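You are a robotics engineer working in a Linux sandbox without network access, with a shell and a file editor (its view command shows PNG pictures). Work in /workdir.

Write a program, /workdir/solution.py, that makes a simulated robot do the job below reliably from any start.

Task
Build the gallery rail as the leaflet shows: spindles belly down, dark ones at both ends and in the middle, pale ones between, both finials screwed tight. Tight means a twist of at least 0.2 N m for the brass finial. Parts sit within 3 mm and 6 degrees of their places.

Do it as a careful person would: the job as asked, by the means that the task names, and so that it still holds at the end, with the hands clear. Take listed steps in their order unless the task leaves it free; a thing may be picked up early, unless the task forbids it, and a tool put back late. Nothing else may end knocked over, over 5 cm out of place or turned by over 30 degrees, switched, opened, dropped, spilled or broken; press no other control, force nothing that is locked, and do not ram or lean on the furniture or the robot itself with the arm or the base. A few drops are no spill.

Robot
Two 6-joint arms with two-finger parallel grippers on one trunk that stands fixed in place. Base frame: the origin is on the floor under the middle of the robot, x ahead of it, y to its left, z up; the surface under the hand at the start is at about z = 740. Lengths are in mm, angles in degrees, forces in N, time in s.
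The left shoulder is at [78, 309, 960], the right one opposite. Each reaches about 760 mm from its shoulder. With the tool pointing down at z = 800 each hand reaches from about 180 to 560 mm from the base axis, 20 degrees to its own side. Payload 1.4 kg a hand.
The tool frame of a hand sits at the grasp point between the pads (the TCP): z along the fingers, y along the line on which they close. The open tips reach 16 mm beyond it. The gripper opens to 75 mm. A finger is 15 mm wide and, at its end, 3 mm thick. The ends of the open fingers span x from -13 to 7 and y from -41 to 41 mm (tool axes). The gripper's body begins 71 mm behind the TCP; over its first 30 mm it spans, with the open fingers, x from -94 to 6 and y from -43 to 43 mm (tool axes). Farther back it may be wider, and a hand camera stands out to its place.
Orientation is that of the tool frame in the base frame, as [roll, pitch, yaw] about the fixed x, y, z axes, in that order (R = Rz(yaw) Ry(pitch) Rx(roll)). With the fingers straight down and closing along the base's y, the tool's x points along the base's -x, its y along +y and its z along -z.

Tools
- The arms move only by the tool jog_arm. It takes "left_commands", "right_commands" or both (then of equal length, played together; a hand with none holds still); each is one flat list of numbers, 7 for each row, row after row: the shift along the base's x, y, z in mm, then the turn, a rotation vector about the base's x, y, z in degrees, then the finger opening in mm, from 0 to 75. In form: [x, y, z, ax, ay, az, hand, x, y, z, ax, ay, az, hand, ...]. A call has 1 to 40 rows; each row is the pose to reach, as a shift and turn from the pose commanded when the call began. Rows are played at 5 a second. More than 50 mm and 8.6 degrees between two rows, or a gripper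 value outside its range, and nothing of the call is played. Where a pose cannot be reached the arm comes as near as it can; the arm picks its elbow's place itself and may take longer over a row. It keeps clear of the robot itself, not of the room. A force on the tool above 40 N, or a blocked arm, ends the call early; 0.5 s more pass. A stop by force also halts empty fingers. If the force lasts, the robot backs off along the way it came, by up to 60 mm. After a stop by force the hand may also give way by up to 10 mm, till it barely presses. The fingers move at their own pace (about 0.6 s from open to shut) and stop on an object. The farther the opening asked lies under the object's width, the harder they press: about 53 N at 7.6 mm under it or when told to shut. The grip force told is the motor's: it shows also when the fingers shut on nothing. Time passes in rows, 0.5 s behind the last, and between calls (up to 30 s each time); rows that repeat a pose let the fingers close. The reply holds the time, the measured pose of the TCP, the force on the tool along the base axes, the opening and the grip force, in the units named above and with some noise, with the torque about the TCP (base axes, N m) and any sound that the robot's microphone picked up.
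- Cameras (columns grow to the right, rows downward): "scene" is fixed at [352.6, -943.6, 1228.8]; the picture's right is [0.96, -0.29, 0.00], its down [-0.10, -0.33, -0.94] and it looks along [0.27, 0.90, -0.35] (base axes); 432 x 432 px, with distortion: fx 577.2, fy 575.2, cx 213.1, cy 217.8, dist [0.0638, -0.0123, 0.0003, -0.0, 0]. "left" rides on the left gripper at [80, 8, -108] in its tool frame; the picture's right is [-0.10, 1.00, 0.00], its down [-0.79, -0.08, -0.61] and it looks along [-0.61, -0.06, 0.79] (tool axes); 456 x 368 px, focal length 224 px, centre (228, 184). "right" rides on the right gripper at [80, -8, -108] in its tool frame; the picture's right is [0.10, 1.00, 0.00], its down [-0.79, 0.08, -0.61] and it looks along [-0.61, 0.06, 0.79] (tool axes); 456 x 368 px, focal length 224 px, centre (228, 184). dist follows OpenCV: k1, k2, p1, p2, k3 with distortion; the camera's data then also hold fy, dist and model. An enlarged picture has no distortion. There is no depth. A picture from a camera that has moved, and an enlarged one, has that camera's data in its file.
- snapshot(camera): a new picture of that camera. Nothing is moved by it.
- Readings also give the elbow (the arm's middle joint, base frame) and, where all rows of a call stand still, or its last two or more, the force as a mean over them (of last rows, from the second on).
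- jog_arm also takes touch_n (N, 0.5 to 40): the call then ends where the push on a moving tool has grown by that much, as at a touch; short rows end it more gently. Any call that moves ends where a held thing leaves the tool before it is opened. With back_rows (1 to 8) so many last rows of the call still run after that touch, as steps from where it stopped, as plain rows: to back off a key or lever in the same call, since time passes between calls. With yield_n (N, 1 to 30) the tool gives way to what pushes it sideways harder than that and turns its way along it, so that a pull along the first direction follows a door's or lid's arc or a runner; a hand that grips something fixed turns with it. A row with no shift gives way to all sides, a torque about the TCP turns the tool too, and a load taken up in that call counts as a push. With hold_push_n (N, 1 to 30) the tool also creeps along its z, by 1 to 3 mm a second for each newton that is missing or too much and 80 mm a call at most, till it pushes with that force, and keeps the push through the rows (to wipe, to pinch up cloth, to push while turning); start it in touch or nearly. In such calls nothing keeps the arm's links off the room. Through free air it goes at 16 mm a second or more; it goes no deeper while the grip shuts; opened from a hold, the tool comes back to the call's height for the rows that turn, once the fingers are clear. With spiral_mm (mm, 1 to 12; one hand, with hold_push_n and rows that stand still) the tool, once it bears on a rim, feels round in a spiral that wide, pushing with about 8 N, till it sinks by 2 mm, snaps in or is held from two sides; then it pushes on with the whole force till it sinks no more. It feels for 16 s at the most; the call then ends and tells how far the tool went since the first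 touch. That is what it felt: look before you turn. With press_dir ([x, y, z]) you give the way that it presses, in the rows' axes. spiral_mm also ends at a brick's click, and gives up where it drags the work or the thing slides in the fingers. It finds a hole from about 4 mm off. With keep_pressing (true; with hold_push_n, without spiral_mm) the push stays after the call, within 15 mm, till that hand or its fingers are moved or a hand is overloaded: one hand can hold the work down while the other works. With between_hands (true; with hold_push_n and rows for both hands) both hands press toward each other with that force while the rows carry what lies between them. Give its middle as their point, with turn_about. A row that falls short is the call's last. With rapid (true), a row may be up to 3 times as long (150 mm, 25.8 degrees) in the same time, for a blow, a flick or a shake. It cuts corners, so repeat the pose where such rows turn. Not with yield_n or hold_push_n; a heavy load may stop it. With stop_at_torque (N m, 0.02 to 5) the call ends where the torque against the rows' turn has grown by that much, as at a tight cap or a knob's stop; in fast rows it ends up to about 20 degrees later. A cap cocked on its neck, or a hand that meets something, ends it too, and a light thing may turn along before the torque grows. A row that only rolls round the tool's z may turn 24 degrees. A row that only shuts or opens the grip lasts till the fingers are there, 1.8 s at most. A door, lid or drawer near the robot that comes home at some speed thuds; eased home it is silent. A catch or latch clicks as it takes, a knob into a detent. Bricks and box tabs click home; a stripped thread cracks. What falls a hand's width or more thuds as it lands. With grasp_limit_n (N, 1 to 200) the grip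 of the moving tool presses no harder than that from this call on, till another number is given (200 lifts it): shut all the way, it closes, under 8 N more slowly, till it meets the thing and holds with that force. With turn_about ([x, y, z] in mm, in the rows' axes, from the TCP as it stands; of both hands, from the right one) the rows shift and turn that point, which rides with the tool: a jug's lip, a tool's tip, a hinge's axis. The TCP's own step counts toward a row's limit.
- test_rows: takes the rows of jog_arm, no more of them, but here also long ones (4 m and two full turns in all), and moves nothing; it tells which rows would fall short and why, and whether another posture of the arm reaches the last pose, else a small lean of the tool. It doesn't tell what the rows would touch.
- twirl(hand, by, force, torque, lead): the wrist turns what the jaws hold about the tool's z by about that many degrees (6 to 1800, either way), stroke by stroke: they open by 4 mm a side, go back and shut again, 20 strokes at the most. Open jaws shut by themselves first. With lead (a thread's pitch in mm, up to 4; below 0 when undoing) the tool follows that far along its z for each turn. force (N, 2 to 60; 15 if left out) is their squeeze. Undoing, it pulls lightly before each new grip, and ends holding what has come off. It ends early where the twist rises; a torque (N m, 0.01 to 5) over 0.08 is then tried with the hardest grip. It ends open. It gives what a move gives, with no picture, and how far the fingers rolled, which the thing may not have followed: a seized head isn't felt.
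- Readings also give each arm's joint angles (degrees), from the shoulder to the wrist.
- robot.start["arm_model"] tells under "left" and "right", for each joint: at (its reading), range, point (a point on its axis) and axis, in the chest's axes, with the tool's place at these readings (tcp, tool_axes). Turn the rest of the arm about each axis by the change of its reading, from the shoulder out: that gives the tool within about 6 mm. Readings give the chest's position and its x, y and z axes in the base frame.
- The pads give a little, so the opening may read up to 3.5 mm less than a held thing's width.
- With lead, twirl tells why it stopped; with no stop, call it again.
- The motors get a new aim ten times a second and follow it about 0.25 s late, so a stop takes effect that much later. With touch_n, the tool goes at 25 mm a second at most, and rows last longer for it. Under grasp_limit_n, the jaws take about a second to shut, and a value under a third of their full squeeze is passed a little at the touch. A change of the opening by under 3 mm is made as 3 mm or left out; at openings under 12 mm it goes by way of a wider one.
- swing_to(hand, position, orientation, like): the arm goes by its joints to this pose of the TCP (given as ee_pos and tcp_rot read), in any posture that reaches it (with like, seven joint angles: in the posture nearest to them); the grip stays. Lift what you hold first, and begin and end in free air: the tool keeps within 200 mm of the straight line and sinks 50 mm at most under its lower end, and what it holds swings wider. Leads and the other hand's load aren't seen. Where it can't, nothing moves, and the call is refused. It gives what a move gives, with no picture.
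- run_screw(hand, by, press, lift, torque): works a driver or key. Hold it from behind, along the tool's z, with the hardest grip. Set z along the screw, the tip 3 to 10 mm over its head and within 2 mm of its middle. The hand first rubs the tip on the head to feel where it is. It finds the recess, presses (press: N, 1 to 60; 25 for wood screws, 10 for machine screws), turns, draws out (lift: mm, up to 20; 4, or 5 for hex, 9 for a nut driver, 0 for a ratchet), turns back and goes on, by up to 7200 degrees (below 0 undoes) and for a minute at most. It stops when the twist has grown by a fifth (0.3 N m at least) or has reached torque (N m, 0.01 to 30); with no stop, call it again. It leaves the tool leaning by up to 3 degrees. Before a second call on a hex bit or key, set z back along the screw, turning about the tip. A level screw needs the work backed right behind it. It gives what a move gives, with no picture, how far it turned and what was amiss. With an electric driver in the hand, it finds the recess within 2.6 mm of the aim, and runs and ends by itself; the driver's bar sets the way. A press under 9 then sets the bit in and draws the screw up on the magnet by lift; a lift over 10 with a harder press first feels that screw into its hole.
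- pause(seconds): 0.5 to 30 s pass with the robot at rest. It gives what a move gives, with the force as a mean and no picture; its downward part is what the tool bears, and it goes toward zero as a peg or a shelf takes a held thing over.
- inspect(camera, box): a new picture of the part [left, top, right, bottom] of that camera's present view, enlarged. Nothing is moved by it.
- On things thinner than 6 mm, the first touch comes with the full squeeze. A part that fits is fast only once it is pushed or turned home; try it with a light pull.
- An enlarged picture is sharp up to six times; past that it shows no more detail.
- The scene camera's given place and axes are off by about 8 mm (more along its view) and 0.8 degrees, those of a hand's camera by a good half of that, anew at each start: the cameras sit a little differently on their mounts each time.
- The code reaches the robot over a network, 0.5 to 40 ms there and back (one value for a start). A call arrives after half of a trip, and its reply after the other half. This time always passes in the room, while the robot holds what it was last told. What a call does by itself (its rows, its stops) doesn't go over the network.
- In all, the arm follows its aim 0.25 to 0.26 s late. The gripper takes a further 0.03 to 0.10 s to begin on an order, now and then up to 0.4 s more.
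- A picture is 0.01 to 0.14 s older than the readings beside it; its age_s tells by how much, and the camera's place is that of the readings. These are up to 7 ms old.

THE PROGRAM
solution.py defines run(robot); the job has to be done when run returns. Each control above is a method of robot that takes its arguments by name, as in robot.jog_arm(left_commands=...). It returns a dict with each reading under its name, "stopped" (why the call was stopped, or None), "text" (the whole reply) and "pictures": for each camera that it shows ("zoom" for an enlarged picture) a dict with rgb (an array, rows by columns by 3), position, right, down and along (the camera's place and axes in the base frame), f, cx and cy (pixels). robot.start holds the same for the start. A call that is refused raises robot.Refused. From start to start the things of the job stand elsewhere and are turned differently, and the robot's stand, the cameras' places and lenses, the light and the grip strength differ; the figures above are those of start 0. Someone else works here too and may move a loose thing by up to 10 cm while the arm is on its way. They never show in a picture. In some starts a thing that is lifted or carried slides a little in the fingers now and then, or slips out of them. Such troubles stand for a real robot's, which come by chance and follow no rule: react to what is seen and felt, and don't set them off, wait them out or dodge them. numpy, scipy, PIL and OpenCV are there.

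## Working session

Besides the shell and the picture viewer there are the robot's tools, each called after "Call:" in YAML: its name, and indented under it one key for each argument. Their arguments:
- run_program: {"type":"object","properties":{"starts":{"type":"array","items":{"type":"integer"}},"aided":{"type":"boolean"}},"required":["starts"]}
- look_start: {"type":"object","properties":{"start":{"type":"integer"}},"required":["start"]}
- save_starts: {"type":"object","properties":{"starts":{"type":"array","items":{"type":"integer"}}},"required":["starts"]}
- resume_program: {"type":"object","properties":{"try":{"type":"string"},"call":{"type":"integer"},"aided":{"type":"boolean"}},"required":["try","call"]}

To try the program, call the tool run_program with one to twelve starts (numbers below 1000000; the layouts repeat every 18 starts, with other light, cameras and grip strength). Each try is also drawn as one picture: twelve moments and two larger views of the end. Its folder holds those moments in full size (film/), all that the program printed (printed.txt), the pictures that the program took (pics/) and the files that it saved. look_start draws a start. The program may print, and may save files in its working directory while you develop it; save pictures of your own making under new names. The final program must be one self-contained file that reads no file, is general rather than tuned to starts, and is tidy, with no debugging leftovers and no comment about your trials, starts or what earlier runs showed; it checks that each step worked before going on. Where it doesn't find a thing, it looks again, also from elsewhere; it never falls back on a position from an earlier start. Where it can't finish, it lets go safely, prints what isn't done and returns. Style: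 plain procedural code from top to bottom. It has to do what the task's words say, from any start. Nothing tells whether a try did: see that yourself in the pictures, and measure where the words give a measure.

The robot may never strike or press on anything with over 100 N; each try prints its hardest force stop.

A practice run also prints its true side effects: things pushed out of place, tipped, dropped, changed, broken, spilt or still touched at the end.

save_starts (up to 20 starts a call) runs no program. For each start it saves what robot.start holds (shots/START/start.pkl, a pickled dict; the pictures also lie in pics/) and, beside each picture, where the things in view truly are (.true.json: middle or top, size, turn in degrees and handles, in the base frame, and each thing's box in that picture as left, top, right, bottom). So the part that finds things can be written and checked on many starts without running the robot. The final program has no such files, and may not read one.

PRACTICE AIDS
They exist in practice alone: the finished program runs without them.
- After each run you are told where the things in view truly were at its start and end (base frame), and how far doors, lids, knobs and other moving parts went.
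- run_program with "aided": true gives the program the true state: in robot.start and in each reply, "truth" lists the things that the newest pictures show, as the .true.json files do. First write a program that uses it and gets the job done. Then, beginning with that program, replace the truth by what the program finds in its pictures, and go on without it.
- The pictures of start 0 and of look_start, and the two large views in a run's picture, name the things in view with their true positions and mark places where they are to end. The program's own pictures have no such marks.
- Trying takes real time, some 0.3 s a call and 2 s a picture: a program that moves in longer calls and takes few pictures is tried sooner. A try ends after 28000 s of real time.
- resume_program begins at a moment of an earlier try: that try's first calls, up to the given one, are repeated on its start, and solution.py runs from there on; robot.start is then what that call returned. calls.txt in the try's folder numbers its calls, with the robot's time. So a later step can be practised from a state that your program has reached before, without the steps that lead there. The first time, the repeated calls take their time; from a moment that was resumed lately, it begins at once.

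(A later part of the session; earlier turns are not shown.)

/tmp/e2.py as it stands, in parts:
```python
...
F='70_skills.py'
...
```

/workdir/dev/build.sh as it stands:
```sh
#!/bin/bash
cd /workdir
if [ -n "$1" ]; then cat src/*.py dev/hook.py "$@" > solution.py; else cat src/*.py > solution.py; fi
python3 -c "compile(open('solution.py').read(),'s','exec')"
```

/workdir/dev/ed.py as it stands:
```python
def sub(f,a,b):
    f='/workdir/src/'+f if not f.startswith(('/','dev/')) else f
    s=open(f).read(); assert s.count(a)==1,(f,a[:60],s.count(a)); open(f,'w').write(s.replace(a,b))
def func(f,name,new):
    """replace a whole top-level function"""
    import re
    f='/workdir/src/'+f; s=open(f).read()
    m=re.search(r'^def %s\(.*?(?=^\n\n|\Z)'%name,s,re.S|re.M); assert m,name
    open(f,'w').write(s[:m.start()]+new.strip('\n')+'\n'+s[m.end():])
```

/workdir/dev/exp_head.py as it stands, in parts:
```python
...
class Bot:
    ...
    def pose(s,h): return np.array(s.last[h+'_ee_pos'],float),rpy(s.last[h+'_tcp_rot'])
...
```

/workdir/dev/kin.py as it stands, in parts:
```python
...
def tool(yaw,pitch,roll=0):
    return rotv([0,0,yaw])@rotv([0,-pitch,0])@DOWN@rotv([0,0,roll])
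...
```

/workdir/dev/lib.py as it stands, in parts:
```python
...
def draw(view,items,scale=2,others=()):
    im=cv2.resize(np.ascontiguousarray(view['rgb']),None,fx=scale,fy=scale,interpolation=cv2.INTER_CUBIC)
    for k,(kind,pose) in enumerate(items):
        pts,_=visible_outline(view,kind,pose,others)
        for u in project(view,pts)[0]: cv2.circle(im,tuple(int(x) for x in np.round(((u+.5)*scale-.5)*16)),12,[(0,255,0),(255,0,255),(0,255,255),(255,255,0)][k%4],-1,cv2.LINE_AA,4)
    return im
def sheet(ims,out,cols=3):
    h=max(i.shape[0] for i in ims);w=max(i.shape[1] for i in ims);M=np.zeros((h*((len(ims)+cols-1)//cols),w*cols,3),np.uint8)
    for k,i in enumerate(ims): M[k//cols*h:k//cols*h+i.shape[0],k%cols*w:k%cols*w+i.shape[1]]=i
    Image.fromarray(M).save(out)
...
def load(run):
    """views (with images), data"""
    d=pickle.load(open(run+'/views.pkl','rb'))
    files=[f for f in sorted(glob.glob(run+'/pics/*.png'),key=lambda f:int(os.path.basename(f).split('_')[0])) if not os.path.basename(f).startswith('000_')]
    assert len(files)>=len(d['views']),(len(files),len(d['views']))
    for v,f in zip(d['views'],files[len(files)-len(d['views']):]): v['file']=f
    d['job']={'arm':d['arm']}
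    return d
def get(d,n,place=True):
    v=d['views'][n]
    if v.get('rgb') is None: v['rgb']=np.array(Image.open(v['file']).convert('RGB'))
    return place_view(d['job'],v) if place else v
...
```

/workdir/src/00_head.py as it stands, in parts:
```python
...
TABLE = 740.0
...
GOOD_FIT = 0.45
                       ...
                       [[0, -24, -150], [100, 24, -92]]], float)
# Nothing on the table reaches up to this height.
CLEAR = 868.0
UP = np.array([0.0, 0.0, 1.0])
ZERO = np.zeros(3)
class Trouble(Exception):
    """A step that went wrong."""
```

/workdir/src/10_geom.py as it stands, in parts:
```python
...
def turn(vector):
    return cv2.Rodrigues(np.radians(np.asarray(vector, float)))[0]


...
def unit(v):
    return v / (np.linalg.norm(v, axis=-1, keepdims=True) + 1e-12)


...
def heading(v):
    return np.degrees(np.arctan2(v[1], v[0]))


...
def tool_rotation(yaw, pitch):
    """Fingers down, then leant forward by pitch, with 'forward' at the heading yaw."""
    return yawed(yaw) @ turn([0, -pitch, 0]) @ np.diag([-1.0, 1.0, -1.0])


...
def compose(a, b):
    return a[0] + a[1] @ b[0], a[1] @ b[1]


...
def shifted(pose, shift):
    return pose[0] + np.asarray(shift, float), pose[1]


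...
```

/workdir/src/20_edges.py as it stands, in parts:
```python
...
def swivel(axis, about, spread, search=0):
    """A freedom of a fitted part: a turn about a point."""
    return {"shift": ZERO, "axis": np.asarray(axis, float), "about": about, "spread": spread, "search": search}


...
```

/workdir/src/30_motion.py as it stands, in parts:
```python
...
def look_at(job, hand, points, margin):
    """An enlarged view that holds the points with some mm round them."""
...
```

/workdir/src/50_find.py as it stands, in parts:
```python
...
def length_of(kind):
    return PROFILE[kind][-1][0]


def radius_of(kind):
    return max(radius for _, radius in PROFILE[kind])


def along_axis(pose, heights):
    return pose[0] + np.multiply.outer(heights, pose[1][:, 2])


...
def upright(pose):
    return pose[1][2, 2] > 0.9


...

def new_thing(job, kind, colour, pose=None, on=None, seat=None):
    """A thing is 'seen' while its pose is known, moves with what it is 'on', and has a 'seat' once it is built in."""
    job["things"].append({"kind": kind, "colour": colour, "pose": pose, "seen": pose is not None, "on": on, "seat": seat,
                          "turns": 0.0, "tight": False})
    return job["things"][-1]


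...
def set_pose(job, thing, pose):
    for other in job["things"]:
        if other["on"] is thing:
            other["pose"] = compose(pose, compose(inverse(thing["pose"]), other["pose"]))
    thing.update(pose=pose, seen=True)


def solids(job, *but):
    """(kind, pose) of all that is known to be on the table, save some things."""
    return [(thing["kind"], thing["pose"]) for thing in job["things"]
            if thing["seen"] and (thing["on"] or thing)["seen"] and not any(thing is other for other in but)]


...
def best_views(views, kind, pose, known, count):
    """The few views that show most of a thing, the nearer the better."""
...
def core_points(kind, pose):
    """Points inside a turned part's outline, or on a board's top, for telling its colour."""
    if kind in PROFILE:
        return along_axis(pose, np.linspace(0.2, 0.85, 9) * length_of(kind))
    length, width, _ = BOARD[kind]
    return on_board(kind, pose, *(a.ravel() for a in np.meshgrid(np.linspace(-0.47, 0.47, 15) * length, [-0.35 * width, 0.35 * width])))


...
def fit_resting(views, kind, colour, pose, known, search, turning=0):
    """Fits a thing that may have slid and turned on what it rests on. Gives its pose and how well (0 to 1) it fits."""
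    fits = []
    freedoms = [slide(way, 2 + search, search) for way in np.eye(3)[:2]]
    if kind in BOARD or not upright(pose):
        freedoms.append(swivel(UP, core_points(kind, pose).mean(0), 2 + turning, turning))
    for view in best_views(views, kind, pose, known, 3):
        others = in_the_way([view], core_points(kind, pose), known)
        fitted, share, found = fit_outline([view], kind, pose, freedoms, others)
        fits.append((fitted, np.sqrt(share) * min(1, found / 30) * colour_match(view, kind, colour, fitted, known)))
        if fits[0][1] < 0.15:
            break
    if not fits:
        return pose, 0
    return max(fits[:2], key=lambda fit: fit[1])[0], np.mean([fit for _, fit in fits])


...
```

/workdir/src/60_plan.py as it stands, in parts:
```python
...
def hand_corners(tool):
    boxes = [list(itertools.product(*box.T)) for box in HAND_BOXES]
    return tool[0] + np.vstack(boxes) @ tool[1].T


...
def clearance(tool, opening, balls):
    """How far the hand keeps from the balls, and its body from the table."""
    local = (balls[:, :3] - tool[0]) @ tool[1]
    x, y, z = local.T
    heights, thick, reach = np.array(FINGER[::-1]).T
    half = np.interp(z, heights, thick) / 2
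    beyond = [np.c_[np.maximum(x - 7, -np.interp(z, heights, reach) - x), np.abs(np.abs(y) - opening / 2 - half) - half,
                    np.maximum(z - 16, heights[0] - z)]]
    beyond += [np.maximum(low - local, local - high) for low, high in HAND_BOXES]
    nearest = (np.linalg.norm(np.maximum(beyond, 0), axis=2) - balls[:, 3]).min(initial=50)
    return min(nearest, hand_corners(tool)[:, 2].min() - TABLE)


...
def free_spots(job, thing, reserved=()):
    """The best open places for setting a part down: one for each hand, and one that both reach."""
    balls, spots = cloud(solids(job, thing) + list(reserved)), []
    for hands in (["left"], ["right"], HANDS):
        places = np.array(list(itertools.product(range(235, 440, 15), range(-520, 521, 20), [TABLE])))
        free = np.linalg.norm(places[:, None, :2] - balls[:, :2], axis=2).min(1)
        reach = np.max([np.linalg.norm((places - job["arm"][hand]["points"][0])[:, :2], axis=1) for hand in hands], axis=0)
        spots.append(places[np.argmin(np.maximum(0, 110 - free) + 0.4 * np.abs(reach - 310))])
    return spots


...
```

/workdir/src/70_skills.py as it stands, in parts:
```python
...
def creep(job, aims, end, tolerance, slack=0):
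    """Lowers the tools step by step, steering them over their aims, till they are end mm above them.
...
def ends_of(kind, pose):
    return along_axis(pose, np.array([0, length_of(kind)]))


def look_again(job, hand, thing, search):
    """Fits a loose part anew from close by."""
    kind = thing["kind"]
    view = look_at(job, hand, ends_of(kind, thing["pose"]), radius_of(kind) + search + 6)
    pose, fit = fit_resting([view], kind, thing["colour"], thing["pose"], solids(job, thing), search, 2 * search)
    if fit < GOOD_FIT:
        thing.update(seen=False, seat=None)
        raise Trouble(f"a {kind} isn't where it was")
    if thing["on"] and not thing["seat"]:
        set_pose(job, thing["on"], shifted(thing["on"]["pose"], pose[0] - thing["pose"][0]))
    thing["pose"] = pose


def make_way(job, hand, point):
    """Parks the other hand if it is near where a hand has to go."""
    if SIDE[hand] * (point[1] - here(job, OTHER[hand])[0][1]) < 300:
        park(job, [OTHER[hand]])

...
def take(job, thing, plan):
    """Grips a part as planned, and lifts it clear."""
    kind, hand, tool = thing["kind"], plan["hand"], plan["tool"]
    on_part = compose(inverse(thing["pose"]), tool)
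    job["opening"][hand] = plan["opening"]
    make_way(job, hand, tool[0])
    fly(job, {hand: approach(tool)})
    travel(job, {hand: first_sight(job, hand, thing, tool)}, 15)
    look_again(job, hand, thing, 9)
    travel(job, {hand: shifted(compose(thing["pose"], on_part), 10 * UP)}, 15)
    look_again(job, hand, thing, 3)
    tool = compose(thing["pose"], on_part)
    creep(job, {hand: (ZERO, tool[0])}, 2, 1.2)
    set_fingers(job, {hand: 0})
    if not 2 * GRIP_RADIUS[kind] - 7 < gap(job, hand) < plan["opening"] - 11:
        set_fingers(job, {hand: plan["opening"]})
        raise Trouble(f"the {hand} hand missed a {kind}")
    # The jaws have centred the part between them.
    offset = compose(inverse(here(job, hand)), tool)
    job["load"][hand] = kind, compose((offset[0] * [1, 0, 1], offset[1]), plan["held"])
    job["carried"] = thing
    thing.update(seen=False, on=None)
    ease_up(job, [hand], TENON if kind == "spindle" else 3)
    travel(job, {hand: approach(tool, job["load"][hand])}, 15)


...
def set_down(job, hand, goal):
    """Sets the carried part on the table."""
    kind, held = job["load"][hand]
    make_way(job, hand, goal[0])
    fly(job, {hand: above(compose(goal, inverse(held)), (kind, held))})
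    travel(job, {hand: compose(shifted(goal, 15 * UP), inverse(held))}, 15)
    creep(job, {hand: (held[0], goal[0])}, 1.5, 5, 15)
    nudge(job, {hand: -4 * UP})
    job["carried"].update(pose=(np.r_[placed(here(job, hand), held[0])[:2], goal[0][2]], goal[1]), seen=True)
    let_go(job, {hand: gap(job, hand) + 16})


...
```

```bash
cd /workdir && grep -c "out of reach" runs/03[0-8]*/out.txt; cat dev/lib.py; cat dev/q5.py; ls runs/038_start52 | head -20; grep -v "out of reach" runs/038_start52/out.txt | grep "look_again\|TROUBLE\|> take\|finial" | cut -c1-200 | head -40
```

```text
runs/030_start7/out.txt:0
runs/031_start7/out.txt:0
runs/032_start7/out.txt:0
runs/033_start7/out.txt:0
runs/034_start4/out.txt:3
runs/034_start7/out.txt:0
runs/035_start36/out.txt:0
runs/035_start38/out.txt:0
runs/035_start42/out.txt:0
runs/035_start49/out.txt:0
runs/036_start37/out.txt:9
runs/036_start41/out.txt:1
runs/036_start44/out.txt:3
runs/036_start48/out.txt:0
runs/036_start51/out.txt:0
runs/036_start52/out.txt:7
runs/037_start41/out.txt:0
runs/038_start52/out.txt:515
import glob,pickle,sys,time
for _f in sorted(glob.glob('/workdir/src/*.py')): exec(compile(open(_f).read(),_f,'exec'))
from PIL import Image
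np.set_printoptions(precision=2,suppress=True,linewidth=170)
def draw(view,items,scale=2,others=()):
    im=cv2.resize(np.ascontiguousarray(view['rgb']),None,fx=scale,fy=scale,interpolation=cv2.INTER_CUBIC)
    for k,(kind,pose) in enumerate(items):
        pts,_=visible_outline(view,kind,pose,others)
        for u in project(view,pts)[0]: cv2.circle(im,tuple(int(x) for x in np.round(((u+.5)*scale-.5)*16)),12,[(0,255,0),(255,0,255),(0,255,255),(255,255,0)][k%4],-1,cv2.LINE_AA,4)
    return im
def sheet(ims,out,cols=3):
    h=max(i.shape[0] for i in ims);w=max(i.shape[1] for i in ims);M=np.zeros((h*((len(ims)+cols-1)//cols),w*cols,3),np.uint8)
    for k,i in enumerate(ims): M[k//cols*h:k//cols*h+i.shape[0],k%cols*w:k%cols*w+i.shape[1]]=i
    Image.fromarray(M).save(out)
import json,os
def load(run):
    """views (with images), data"""
    d=pickle.load(open(run+'/views.pkl','rb'))
    files=[f for f in sorted(glob.glob(run+'/pics/*.png'),key=lambda f:int(os.path.basename(f).split('_')[0])) if not os.path.basename(f).startswith('000_')]
    assert len(files)>=len(d['views']),(len(files),len(d['views']))
    for v,f in zip(d['views'],files[len(files)-len(d['views']):]): v['file']=f
    d['job']={'arm':d['arm']}
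    return d
def get(d,n,place=True):
    v=d['views'][n]
    if v.get('rgb') is None: v['rgb']=np.array(Image.open(v['file']).convert('RGB'))
    return place_view(d['job'],v) if place else v
def label(im,t):
    im=np.ascontiguousarray(im); cv2.putText(im,str(t),(3,14),0,.5,(255,255,0),1,cv2.LINE_AA); return im
def truth(start):
    things={}
    for f in glob.glob('/workdir/shots/%d/pics/*.true.json'%(start%18)):
        for t in json.load(open(f))['things']: things[t['name'],tuple(t['centre'])]=t
    return list(things.values())
def true_pose(t):
    c=np.array(t['centre'],float); n=t['name']
    if 'rail' in n: return n.split()[0],board_pose([c[0],c[1],t['yaw']%180])
    if 'block' in n: return 'block',board_pose([c[0],c[1],wrap(t['yaw']+90,180)])
    kind=n.split()[-1]
    if kind not in PROFILE: return None,None
    h=PROFILE[kind][-1][0]
    R=np.eye(3) if t['tilt']<45 else yawed(t['yaw'])@turn([0,90,0])
    return kind,(c-R[:,2]*h/2,R)
def start_of(run): return int(run.rstrip('/').split('start')[-1])
def load_cal(run):
    d=load(run); c=pickle.load(open(run+'/cal.pkl','rb')); d['arm']=d['job']['arm']=c['arm']; d['places']=c['places']
    a=np.mean([c['places'][k][2]-c['P'][k][2] for k in c['P']]); R=yawed(a)
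    sh=np.mean([np.r_[c['places'][k][:2],0]-R@np.r_[c['P'][k][:2],0] for k in c['P']],0)
    d['things']=[(t['name'],k,compose((sh,R),p)) for t in truth(start_of(run)) for k,p in [true_pose(t)] if k]
    return d
def set_grey(d):
    for hand in HANDS:
        d['arm'][hand].setdefault('grey',np.zeros(2))
        d['arm'][hand]['grey']=np.median([table_grey(get(d,n)) for n,v in enumerate(d['views'][:60]) if v['hand']==hand and 440<v['f']<460],0)
def things_text(job):
    return '\n'.join('  %s %s %s %s%s'%(t['kind'],t['colour'],None if t['pose'] is None else (t['pose'][0].round(1),'up' if upright(t['pose']) else 'LYING %.0f'%heading(t['pose'][1][:,2]),round(heading(t['pose'][1][:,0]))),'' if t['seen'] else 'UNSEEN',' done' if t['seat'] else '') for t in job['things'])
# full survey on the 10 recorded calibrations, against truth
exec(open('dev/lib.py').read())
for run in sorted(glob.glob('runs/011_*')):
    d=load_cal(run); set_grey(d); V=[get(d,n) for g in d['groups'] for n in g]
    job={'things':[],'carried':None,'arm':d['arm']}
    for kind,colour,count in KIT:
        for _ in range(count):
            t=new_thing(job,kind,colour,board_pose(d['places'][kind]) if kind in RAILS else None)
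            if kind in RAILS: job[kind]=t
    for side in (1,-1):
        seat="rod",None,side*ROD_AT,20.,0; new_thing(job,"rod",None,seat_pose(job,seat),job["bottom"],seat)
    survey(job,V); out=[]
    for t in job['things']:
        if t['kind']=='rod': continue
        if not t['seen']: out.append('MISSING '+t['kind']); continue
        mid=lambda k,p: middle_of({'kind':k,'pose':p})
        e,name,p=min(((np.linalg.norm(mid(k,p)-middle_of(t)),n,p) for n,k,p in d['things'] if k==t['kind']),key=lambda x:x[0])
        a=np.degrees(np.arccos(np.clip(p[1][:,2]@t['pose'][1][:,2],-1,1)))
        if e>3 or a>8 or (t['kind']=='spindle' and (name[0]=='d')!=(t['colour']==DARK)): out.append('%s %.1f %.0f'%(name,e,a))
    print(run,out)
calls.txt
ck_1206.pkl
ck_1323.pkl
ck_1438.pkl
ck_1487.pkl
ck_1540.pkl
ck_1656.pkl
ck_1705.pkl
ck_1754.pkl
ck_1869.pkl
ck_1984.pkl
ck_2099.pkl
film
film.png
out.txt
pics
printed.txt
solution.py
views.pkl
[ 1156 c1074 v0] > take ('right', 'finial', 'brass', '[ 581.2 -287.1  759.6] yaw 21 pitch 25', '->', '[ 269.6 -505.9  759.6] yaw -39 pitch 25', np.float64(9.3))
[ 1171 c1077 v1]     fit fit_resting finial v0 share 0.35 n 48 moved [-1.1  -1.68  0.  ] turn [-0.   -0.   -6.17]
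[ 1171 c1077 v1]     resting look_again finial brass fit 0.53
[ 1173 c1079 v2]     fit fit_resting finial v1 share 0.31 n 47 moved [1.22 0.59 0.  ] turn [ 0.   -0.    0.57]
[ 1173 c1079 v2]     resting look_again finial brass fit 0.46
[ 1240 c1160 v2] TROUBLE a finial may have turned in the jaws @ set_aside < bring < fit_part < build < run < run
[ 1293 c1206 v30]     resting find_in_seats finial brass fit 0.00
[ 1293 c1206 v30]   thing finial brass (array([429.5, 162. , 844. ]), 'up', 90)  done
[ 1293 c1206 v30]   thing finial brass (array([ 271.2, -523.3,  752.5]), 'LYING 141', 141)  
[ 1293 c1206 v30] > take ('right', 'finial', 'brass', '[ 253.4 -508.8  758.7] yaw -39 pitch 40', '->', '[ 431.6 -274.2  873. ] yaw -90 pitch -50', np.float64(13.3))
[ 1310 c1211 v31]     fit fit_resting finial v30 share 0.40 n 62 moved [-2.32 -0.6   0.  ] turn [ 0.    0.   -4.67]
[ 1310 c1211 v31]     resting look_again finial brass fit 0.53
[ 1312 c1215 v32]     fit fit_resting finial v31 share 0.41 n 64 moved [0.49 0.65 0.  ] turn [0.   0.   1.21]
[ 1312 c1215 v32]     resting look_again finial brass fit 0.53
[ 1358 c1277 v32] TROUBLE the right hand missed a finial @ take < bring < fit_part < build < run
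[ 1411 c1323 v60]     resting find_in_seats finial brass fit 0.00
[ 1411 c1323 v60]   thing finial brass (array([429.7, 166. , 844. ]), 'up', 90)  done
[ 1411 c1323 v60]   thing finial brass (array([ 270.7, -523.5,  752.5]), 'LYING 140', 140)  
[ 1411 c1323 v60] > take ('right', 'finial', 'brass', '[ 253.  -508.8  758.7] yaw -40 pitch 40', '->', '[ 431.1 -270.2  873. ] yaw -90 pitch -50', np.float64(13.4))
[ 1427 c1326 v61]     fit fit_resting finial v60 share 0.42 n 65 moved [ 3.2  -3.14  0.  ] turn [ 0.   0.  -0.6]
[ 1427 c1326 v61]     resting look_again finial brass fit 0.51
[ 1429 c1330 v62]     fit fit_resting finial v61 share 0.40 n 61 moved [1.4  1.31 0.  ] turn [-0.   -0.    4.72]
[ 1429 c1330 v62]     resting look_again finial brass fit 0.49
[ 1474 c1392 v62] TROUBLE the right hand missed a finial @ take < bring < fit_part < build < run
[ 1528 c1438 v90]     resting find_in_seats finial brass fit 0.00
[ 1528 c1438 v90]   thing finial brass (array([430. , 165.8, 844. ]), 'up', 90)  done
[ 1528 c1438 v90]   thing finial brass (array([ 271.3, -523.4,  752.5]), 'LYING 141', 141)  
[ 1528 c1438 v90] > take ('right', 'finial', 'brass', '[ 253.4 -508.9  758.7] yaw -39 pitch 40', '->', '[ 431.2 -270.4  873. ] yaw -90 pitch -50', np.float64(13.4))
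[ 1543 c1441 v91]     fit fit_resting finial v90 share 0.26 n 41 moved [ 3.48 -0.98  0.  ] turn [0.   0.   2.53]
[ 1543 c1441 v91]     resting look_again finial brass fit 0.42
[ 1543 c1441 v91] TROUBLE a finial isn't where it was @ look_again < take < bring < fit_part < build
[ 1597 c1487 v119]     resting find_in_seats finial brass fit 0.00
[ 1597 c1487 v119]   thing finial brass (array([429.9, 160. , 844. ]), 'up', 90)  done
[ 1597 c1487 v119]   thing finial brass (array([ 271.3, -523.8,  752.5]), 'LYING 141', 141)  
[ 1597 c1487 v119] > take ('right', 'finial', 'brass', '[ 253.6 -509.2  758.7] yaw -39 pitch 40', '->', '[ 431.8 -276.2  873. ] yaw -90 pitch -50', np.float64(13.3))
[ 1612 c1490 v120]     fit fit_resting finial v119 share 0.38 n 60 moved [ 3.63 -1.68  0.  ] turn [ 0.   -0.    2.53]
[ 1612 c1490 v120]     resting look_again finial brass fit 0.49
[ 1614 c1494 v121]     fit fit_resting finial v120 share 0.31 n 48 moved [-0.12  0.46  0.  ] turn [ 0.   -0.    0.66]
[ 1614 c1494 v121]     resting look_again finial brass fit 0.45
[ 1614 c1494 v121] TROUBLE a finial isn't where it was @ look_again < take < bring < fit_part < build
```

```bash
cd /workdir && for r in 036_start37 036_start44 036_start41 034_start4; do echo == $r; grep -B2 "out of reach" runs/$r/out.txt | cut -c1-260 | head -24; done
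```

```text
== 036_start37
[  700 c740 v150] CHECKPOINT top 740
[  700 c740 v150] > take ('left', 'finial', 'brass', '[447.8 374.1 759. ] yaw 116 pitch -15', '->', '[424.5 226.4 873. ] yaw -15 pitch 75', np.float64(12.5))
[  700 c741 v150]    < jog_arm None left hand out of reach, approached as far as the arm can: row 7 (row 7: joint 6 at its end (1 is at the shoulder); short by 29.0 mm and 2.0 degrees)
[  703 c742 v150]    < jog_arm None left hand out of reach, approached as far as the arm can: row 1 (row 1: joint 6 at its end (1 is at the shoulder); short by 27.0 mm and 2.0 degrees)
[  704 c743 v150]    < jog_arm None left hand out of reach, approached as far as the arm can: row 1 (row 1: joint 6 at its end (1 is at the shoulder); short by 26.0 mm and 2.0 degrees)
[  705 c744 v150]    < jog_arm None left hand out of reach, approached as far as the arm can: row 1 (row 1: joint 6 at its end (1 is at the shoulder); short by 12.0 mm and 1.0 degrees)
[  705 c745 v150]    < jog_arm None left hand out of reach, approached as far as the arm can: row 1 (row 1: joint 6 at its end (1 is at the shoulder); short by 11.0 mm and 1.0 degrees)
[  706 c746 v150]    < jog_arm None left hand out of reach, approached as far as the arm can: row 1 (row 1: joint 6 at its end (1 is at the shoulder); short by 11.0 mm and 1.0 degrees)
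[  707 c747 v151]     fit fit_resting finial v150 share 0.64 n 92 moved [-0.22 -0.32  0.  ] turn [-0.   -0.   -0.11]
[  707 c747 v151]     resting look_again finial brass fit 0.76
[  707 c748 v151]    < jog_arm None left hand out of reach, approached as far as the arm can: row 2 (row 2: joint 6 at its end (1 is at the shoulder); short by 8.0 mm and 1.0 degrees)
[  708 c749 v151]    < jog_arm None left hand out of reach, approached as far as the arm can: row 2 (row 2: joint 6 at its end (1 is at the shoulder); short by 14.0 mm and 1.0 degrees)
[  709 c750 v151]    < jog_arm None left hand out of reach, approached as far as the arm can: row 2 (row 2: joint 6 at its end (1 is at the shoulder); short by 14.0 mm and 1.0 degrees)
== 036_start44
[  878 c896 v162]     creep 1.5 True 1 -1.3,-0.7,-1.0 lag 7.7
[  884 c900 v162]     fingers {'left': 40.0} [(array([423.1, 177.8, 870.5]), array([ 0.1,  0.1, -0.2]), 39.5, 0.1)]
[  884 c901 v162]    < jog_arm None left hand out of reach, approached as far as the arm can: row 9 (row 9: joint 3 at its end (1 is at the shoulder); short by 11.0 mm and 0.0 degrees)
[  886 c902 v162]    < jog_arm None left hand out of reach, approached as far as the arm can: row 1 (row 1: joint 3 at its end (1 is at the shoulder); short by 6.0 mm and 0.0 degrees)
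[  887 c903 v162]    < jog_arm None left hand out of reach, approached as far as the arm can: row 3 (row 3: joint 3 at its end (1 is at the shoulder); short by 11.0 mm and 0.0 degrees)
== 036_start41
[  175 c137 v64]     ease_up -0.5,-0.1,0.8 -2.6,-0.6,0.6 -0.3,0.7,5.6
[  190 c148 v64]     creep 1.5 True 9 -1.4,0.3,15.8 -0.1,1.0,8.6 0.5,1.1,5.9 0.8,0.9,5.9 0.8,0.9,5.9 0.8,0.9,5.9 0.8,0.8,5.9 0.8,0.8,5.9 0.8,0.8,5.8 lag 9.6
[  190 c149 v64]    < jog_arm None right hand out of reach, approached as far as the arm can: row 2 (row 2: the arm would meet the robot's body; short by 4.0 mm and 0.0 degrees)
== 034_start4
[  413 c416 v106]     fingers {'left': 0} [(array([625.8, 206.6, 828.1]), array([-0.3,  0. , -0.3]), 12.5, 58.6)]
[  418 c423 v106]     ease_up -0.3,-0.0,0.3 -0.2,-0.0,2.8 0.0,-0.1,4.5 -0.6,-0.3,5.5 -0.9,-0.1,9.8 -1.4,-0.0,11.6 0.2,-0.5,17.9
[  421 c425 v106]    < jog_arm None right hand out of reach, approached as far as the arm can: row 10 (row 10: the arm would meet the robot's body; short by 5.0 mm and 1.0 degrees)
[  423 c426 v106]    < jog_arm None right hand out of reach, approached as far as the arm can: row 1 (row 1: the arm would meet the robot's body; short by 4.0 mm and 1.0 degrees)
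[  424 c427 v106]    < jog_arm None right hand out of reach, approached as far as the arm can: row 1 (row 1: the arm would meet the robot's body; short by 4.0 mm and 1.0 degrees)
```

```bash
cd /workdir && cat > dev/e1.py <<'EOF'
exec(open('dev/ed.py').read())
sub('00_head.py','''# Nothing on the table reaches up to this height.''','''# The robot's trunk and stand, with the room that a hand leaves them: front, half the width, and top.
TRUNK = np.array([165.0, 450, 1000])
# Nothing on the table reaches up to this height.''')
sub('60_plan.py','''    """How far the hand keeps from the balls, and its body from the table."""''','''    """How far the hand keeps from the balls, and its body from the table and the trunk."""''')
sub('60_plan.py','''    return min(nearest, hand_corners(tool)[:, 2].min() - TABLE)''','''    corners = hand_corners(tool)
    sideways = np.c_[corners[:, 0], np.abs(corners[:, 1]), corners[:, 2]]
    return min(nearest, corners[:, 2].min() - TABLE, ((sideways - TRUNK) * [1, 0.4, 1]).max(1).min())''')
sub('60_plan.py','range(235, 440, 15)','range(250, 440, 15)')
sub('50_find.py','''        freedoms.append(swivel(UP, core_points(kind, pose).mean(0), 2 + turning, turning))
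''','''        freedoms.append(swivel(UP, core_points(kind, pose).mean(0), 2 + turning, turning))
    if kind == "finial" and not upright(pose):
        # It lies on its head alone, or tips over onto its foot.
        below = along_axis(pose, length_of(kind) / 2) - radius_of(kind) * UP
        freedoms.append(swivel(unit(np.cross(UP, pose[1][:, 2])), below, 1 + turning / 3, 13 * (turning > 6)))
''')
sub('70_skills.py','''    creep(job, {hand: (ZERO, tool[0])}, 2, 1.2)
    set_fingers''','''    if not creep(job, {hand: (ZERO, tool[0])}, 2, 1.2, 3):
        raise Trouble(f"the {hand} hand doesn't get down to a {kind}")
    set_fingers''')
sub('70_skills.py','''    creep(job, {hand: (held[0], goal[0])}, 1.5, 5, 15)
''','''    if not creep(job, {hand: (held[0], goal[0])}, 1.5, 5, 15):
        raise Trouble(f"a {kind} doesn't get down to the table")
''')
EOF
python3 dev/e1.py && cat > dev/r8.py <<'EOF'
exec(open('dev/lib.py').read())
arm,D=pickle.load(open('out/bodyD.pkl','rb'))
B=np.array([d[3] for d in D]); Z=np.array([d[1][0][2] for d in D])
def f(p):
    corners=hand_corners(p); sideways = np.c_[corners[:, 0], np.abs(corners[:, 1]), corners[:, 2]]
    return ((sideways - TRUNK) * [1, 0.4, 1]).max(1).min()
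d=np.array([f(x[1]) for x in D])
print('bad passed',[(D[i][0],D[i][1][0].round(),D[i][2].round(),d[i].round()) for i in np.where(B&(d>1.5))[0]])
print('good rejected',(~B&(d<1.5)&(Z<800)).sum(),(~B&(Z<800)).sum())
print(f((np.array([269.6,-505.9,759.6]),tool_rotation(-39,25))),f((np.array([253.4,-508.8,758.7]),tool_rotation(-39,40))))
d=load('runs/038_start52'); ims=[]
for n in (0,1,30,31,60,90):
    v=get(d,n); F=[x for x in d['fits'] if x['n']==n][0]
    t=time.time(); pose,fit=fit_resting([v],'finial','brass',F['start'],[],9,18); print(n,fit,np.degrees(np.arcsin(pose[1][2,2])),time.time()-t)
    ims.append(draw(v,[('finial',pose)],1))
sheet(ims,'out/a.png')
EOF
python3 dev/r8.py
```

```text
bad passed [((760, 35, 80, 0), array([224., 415., 760.]), array([-47.,  14., 149.,  17.,  90.,  68.]), np.float64(6.0)), ((870, -70, 80, -40), array([176., -19., 870.]), array([49., 42., 90., 71., 56., 52.]), np.float64(5.0)), ((870, -35, 0, -40), array([191., 208., 870.]), array([ 35.,  31., 113.,  76.,  90.,  -0.]), np.float64(5.0)), ((870, -35, 40, -40), array([174., 220., 870.]), array([ 15.,  24., 124.,  71.,  77.,  16.]), np.float64(5.0)), ((870, -35, 80, -40), array([191., 208., 870.]), array([ -2.,  16., 133.,  62.,  64.,  36.]), np.float64(5.0)), ((870, 35, -80, -40), array([191., 392., 870.]), array([  2.,  16., 133.,  62., 116., -36.]), np.float64(5.0)), ((870, 35, -40, -40), array([174., 380., 870.]), array([-15.,  24., 124.,  71., 103., -16.]), np.float64(5.0)), ((870, 35, 0, -40), array([191., 392., 870.]), array([-35.,  31., 113.,  76.,  90.,  -0.]), np.float64(5.0))]
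good rejected 100 669
-8.951454992597338 -27.49525776358992
0 0.8014518006736346 12.01085909339183 0.1000986099243164
1 0.6706303806202258 12.566620070483705 0.06290292739868164
30 0.6761971466966535 12.181451740133928 0.06025266647338867
31 0.7229037150374484 9.927265082907123 0.05976128578186035
60 0.7159124540475713 10.077138418958267 0.06180930137634277
90 0.7185287328814743 9.97828739590711 0.06487631797790527
```

View /workdir/out/a.png

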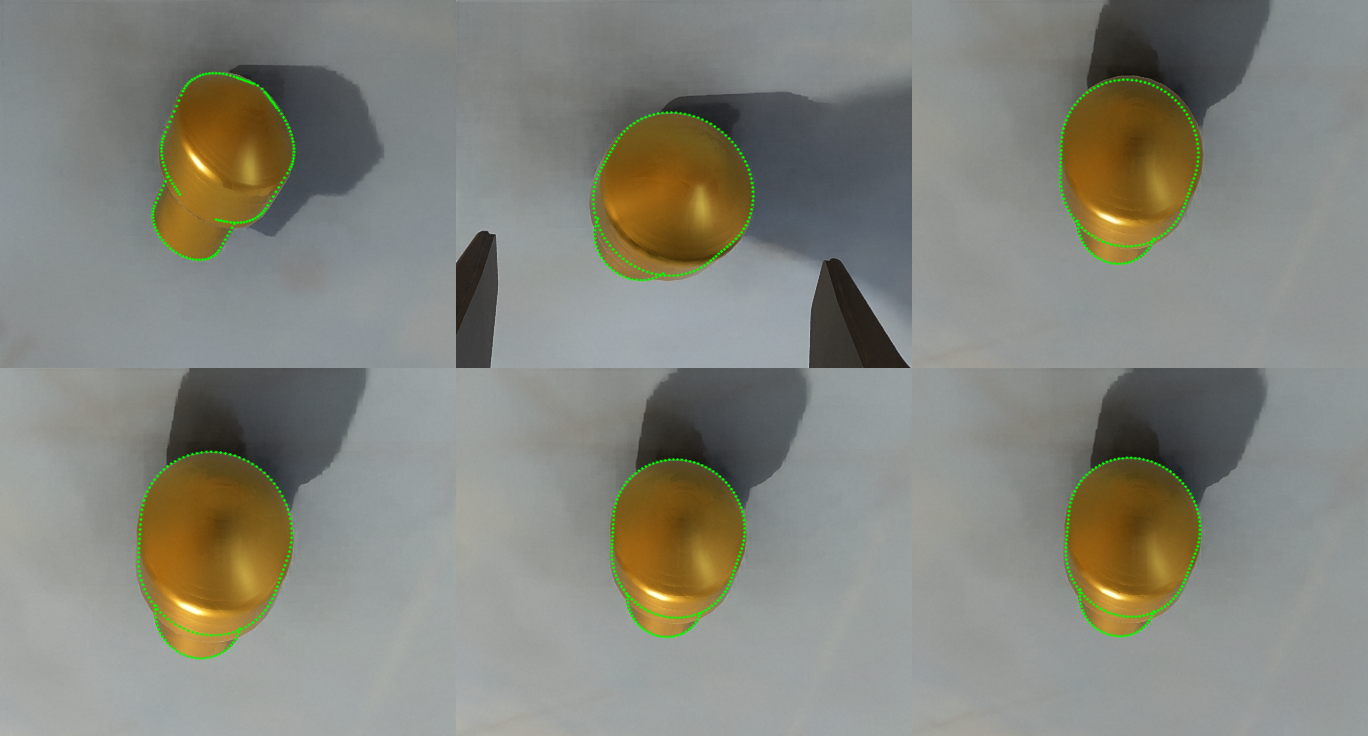

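```bash
cd /workdir && time python3 dev/q5.py; cat dev/r4.py | head -40
```

```text
runs/011_start18 ['spindle block 3.4 0', 'dark spindle 3.4 0', 'dark spindle 3.4 0', 'pale spindle 3.3 0', 'pale spindle 3.6 0']
runs/011_start19 ['brass finial 2.2 8']
runs/011_start20 []
runs/011_start21 []
runs/011_start24 ['end post 3.4 0']
runs/011_start26 []
runs/011_start27 []
runs/011_start28 []
runs/011_start29 ['end post 4.0 0']
runs/011_start30 []
exec(open('dev/lib.py').read())
job=pickle.load(open('runs/036_start37/ck_740.pkl','rb'))
fin=[t for t in job['things'] if t['kind']=='finial']
job['things']=[t for t in job['things'] if t is not fin[1] and t['kind']!='block']; thing=fin[0]
balls=cloud(solids(job,thing))
def ok(x,y,h):
    pose=thing['pose']=lying('finial',(x,y),h)
    if min(distance_to(k,p,ends_of('finial',pose)).min() for k,p in solids(job,thing))<15: return '#'
    best=min(pose_cost(job,'left',tool,approach(tool,('finial',held)),40,balls) for tool,held in grips('finial',pose))
    if best<np.inf: return '.'
    p=askew_grip(job,thing)
    return 'X' if not p else str(int(round(abs(wrap(yaw_of(p['tool'])-h,180))/15)))
for x in (500,550,600,650,700,730):
    print(x,'  '.join(''.join(ok(x,y,h) for h in range(-90,90,30)) for y in (50,150,300,400,520)),flush=True)
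real	1m13.340s
user	1m36.350s
sys	0m0.903s
```

```bash
cd /workdir && cat > dev/e1.py <<'EOF'
exec(open('dev/ed.py').read())
sub('50_find.py','''    if kind == "finial" and not upright(pose):
''','''    if kind == "finial" and not upright(pose) and search > 6:
''')
sub('50_find.py','below, 1 + turning / 3, 13 * (turning > 6)))','below, 6, 13))')
sub('70_skills.py','''    thing["pose"] = pose


def make_way''','''    tipped = abs(pose[1][2, 2] - thing["pose"][1][2, 2]) > np.radians(7)
    thing["pose"] = pose
    if tipped:
        raise Trouble(f"a {kind} lies otherwise than it seemed")


def make_way''')
EOF
python3 dev/e1.py && cat > dev/r9.py <<'EOF'
exec(open('dev/lib.py').read())
for run in sorted(glob.glob('runs/03[0-7]*')):
    try: d=load(run)
    except Exception as e: continue
    for F in d['fits']:
        if F['kind']=='finial' and F['caller']=='fit_resting' and not upright(F['start']) and F['freedoms'][0]['search']>6:
            v=get(d,F['n']); pose,fit=fit_resting([v],'finial','brass',F['start'],[],9,18)
            print(run,F['n'],'fit %.2f tilt %.1f'%(fit,np.degrees(np.arcsin(pose[1][2,2]))),'vs old',(along_axis(pose,23)-along_axis(F['pose'],23)).round(1),round(heading(pose[1][:,2])-heading(F['pose'][1][:,2]),1))
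EOF
python3 dev/r9.py
```

```text
runs/035_start36 698 fit 0.90 tilt -4.4 vs old [ 0.   0.  -0.5] -0.3
runs/035_start36 700 fit 0.85 tilt -1.4 vs old [ 0.1  0.  -0.1] -0.5
runs/035_start38 160 fit 0.85 tilt -1.1 vs old [ 0.   0.1 -0.1] -0.1
runs/035_start42 150 fit 0.87 tilt -0.2 vs old [-0.  0. -0.] 0.1
runs/035_start42 152 fit 0.79 tilt -3.1 vs old [ 0.  -0.  -0.3] -0.4
runs/035_start49 62 fit 0.93 tilt -3.0 vs old [-0.1  0.1 -0.3] -0.1
runs/036_start37 150 fit 0.78 tilt -2.7 vs old [ 0.   0.2 -0.3] -0.8
runs/036_start37 180 fit 0.75 tilt -1.3 vs old [ 0.   0.  -0.1] -0.1
runs/036_start37 190 fit 0.69 tilt -2.7 vs old [-0.   0.  -0.3] 1.7
runs/036_start37 192 fit 0.76 tilt 5.4 vs old [0.  0.2 0.5] -1.1
runs/036_start41 154 fit 0.86 tilt -3.8 vs old [-0.2  0.1 -0.4] 0.2
runs/036_start44 150 fit 0.82 tilt -0.4 vs old [-0.  0. -0.] -0.0
runs/036_start44 152 fit 0.84 tilt -2.7 vs old [ 0.1  0.  -0.3] 0.0
runs/036_start44 166 fit 0.75 tilt -0.6 vs old [-0.3 -0.2 -0.1] -2.1
runs/036_start44 168 fit 0.86 tilt -2.3 vs old [ 0.1 -0.  -0.2] 0.3
runs/036_start52 160 fit 0.84 tilt -2.4 vs old [-0.  -0.1 -0.2] -0.1
runs/037_start41 0 fit 0.82 tilt -3.3 vs old [-0.2  0.2 -0.3] 1.2
```

```bash
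cd /workdir && cat > dev/e1.py <<'EOF'
exec(open('dev/ed.py').read())
import re
s=open('src/50_find.py').read()
a=s.index('    if kind == "finial" and not upright(pose) and search > 6:'); b=s.index('    for view in best_views(views, kind, pose, known, 3):')
s=s[:a]+s[b:]
s=s.replace('''def new_thing(''','''def other_rest(pose):
    """The other way in which a finial lies at a place: level on its head, or tipped over onto its foot."""
    below = along_axis(pose, length_of("finial") / 2) - radius_of("finial") * UP
    rotation = turn(unit(np.cross(pose[1][:, 2], UP)) * (12 if pose[1][2, 2] < 0.1 else -12))
    return compose((below - rotation @ below, rotation), pose)


def new_thing(''')
open('src/50_find.py','w').write(s)
func('70_skills.py','look_again','''def look_again(job, hand, thing, search):
    """Fits a loose part anew from close by."""
    kind = thing["kind"]
    view = look_at(job, hand, ends_of(kind, thing["pose"]), radius_of(kind) + search + 6)
    pose, fit = fit_resting([view], kind, thing["colour"], thing["pose"], solids(job, thing), search, 2 * search)
    if kind == "finial" and not upright(pose) and fit < 0.65:
        other, better = fit_resting([view], kind, thing["colour"], other_rest(pose), solids(job, thing), search, 2 * search)
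        if better > max(fit + 0.1, GOOD_FIT):
            thing["pose"] = other
            raise Trouble("a finial lies otherwise than it seemed")
    if fit < GOOD_FIT:
        thing.update(seen=False, seat=None)
        raise Trouble(f"a {kind} isn't where it was")
    if thing["on"] and not thing["seat"]:
        set_pose(job, thing["on"], shifted(thing["on"]["pose"], pose[0] - thing["pose"][0]))
    thing["pose"] = pose
''')
EOF
python3 dev/e1.py && cat > dev/r9.py <<'EOF'
exec(open('dev/lib.py').read())
for run in sorted(glob.glob('runs/03[0-8]*')):
    try: d=load(run)
    except Exception as e: continue
    for F in d['fits']:
        if F['kind']=='finial' and F['caller']=='fit_resting' and not upright(F['start']):
            s=F['freedoms'][0]['search']
            v=get(d,F['n']); pose,fit=fit_resting([v],'finial','brass',F['start'],[],s,2*s); p2,f2=fit_resting([v],'finial','brass',other_rest(pose),[],s,2*s)
            print(run[5:],F['n'],s,'%.2f %.2f'%(fit,f2),end=' | ')
EOF
python3 dev/r9.py
```

```text
Traceback (most recent call last):
  File "/workdir/dev/r9.py", line 8, in <module>
    v=get(d,F['n']); pose,fit=fit_resting([v],'finial','brass',F['start'],[],s,2*s); p2,f2=fit_resting([v],'finial','brass',other_rest(pose),[],s,2*s)
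  File "<string>", line 27, in get
  File "/workdir/src/30_motion.py", line 144, in place_view
    view["grey"] = arm["grey"]
                   ~~~^^^^^^^^
KeyError: 'grey'
```

```bash
cd /workdir && sed -i "s#runs/03\[0-8\]\*#runs/03[5-8]*#" dev/r9.py && python3 dev/r9.py
```

```text
035_start36 698 9 0.88 0.72 | 035_start36 699 3 0.73 0.64 | 035_start36 700 9 0.85 0.78 | 035_start36 701 3 0.75 0.63 | 035_start38 160 9 0.84 0.81 | 035_start38 161 3 0.81 0.66 | 035_start42 150 9 0.88 0.65 | 035_start42 151 3 0.70 0.59 | 035_start42 152 9 0.79 0.68 | 035_start42 153 3 0.72 0.74 | 035_start49 62 9 0.90 0.77 | 035_start49 63 3 0.00 0.00 | 036_start37 150 9 0.76 0.58 | 036_start37 151 3 0.65 0.55 | 036_start37 180 9 0.74 0.60 | 036_start37 181 3 0.58 0.60 | 036_start37 190 9 0.71 0.60 | 036_start37 191 3 0.54 0.62 | 036_start37 192 9 0.80 0.75 | 036_start37 193 3 0.57 0.60 | 036_start41 154 9 0.75 0.59 | 036_start41 155 3 0.63 0.66 | 036_start44 150 9 0.83 0.70 | 036_start44 151 3 0.64 0.58 | 036_start44 152 9 0.83 0.76 | 036_start44 153 3 0.66 0.63 | 036_start44 166 9 0.77 0.63 | 036_start44 167 3 0.65 0.58 | 036_start44 168 9 0.83 0.77 | 036_start44 169 3 0.66 0.64 | 036_start52 160 9 0.83 0.76 | 036_start52 161 3 0.66 0.65 | 037_start41 0 9 0.74 0.59 | 037_start41 1 3 0.59 0.59 | 038_start52 0 9 0.53 0.80 | 038_start52 1 3 0.46 0.69 | 038_start52 30 9 0.53 0.67 | 038_start52 31 3 0.53 0.68 | 038_start52 60 9 0.51 0.66 | 038_start52 61 3 0.49 0.67 | 038_start52 90 9 0.42 0.65 | 038_start52 119 9 0.49 0.67 | 038_start52 120 3 0.45 0.67 | 038_start52 149 9 0.47 0.66 | 038_start52 150 3 0.53 0.66 | 038_start52 179 9 0.43 0.67 | 038_start52 208 9 0.42 0.66 | 038_start52 237 9 0.52 0.66 | 038_start52 238 3 0.48 0.67 | 038_start52 267 9 0.54 0.67 | 038_start52 268 3 0.55 0.68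 | 038_start52 297 9 0.51 0.66 | 038_start52 298 3 0.50 0.67 | 038_start52 327 9 0.51 0.65 | 038_start52 328 3 0.49 0.56 | 
```

```bash
cd /workdir && cat > dev/e1.py <<'EOF'
exec(open('dev/ed.py').read())
sub('70_skills.py','not upright(pose) and fit < 0.65:','not upright(pose) and search > 3:')
EOF
python3 dev/e1.py && dev/build.sh dev/full.py && python3 -c "import ast;ast.parse(open('solution.py').read())"
```

```text
(no output)
```

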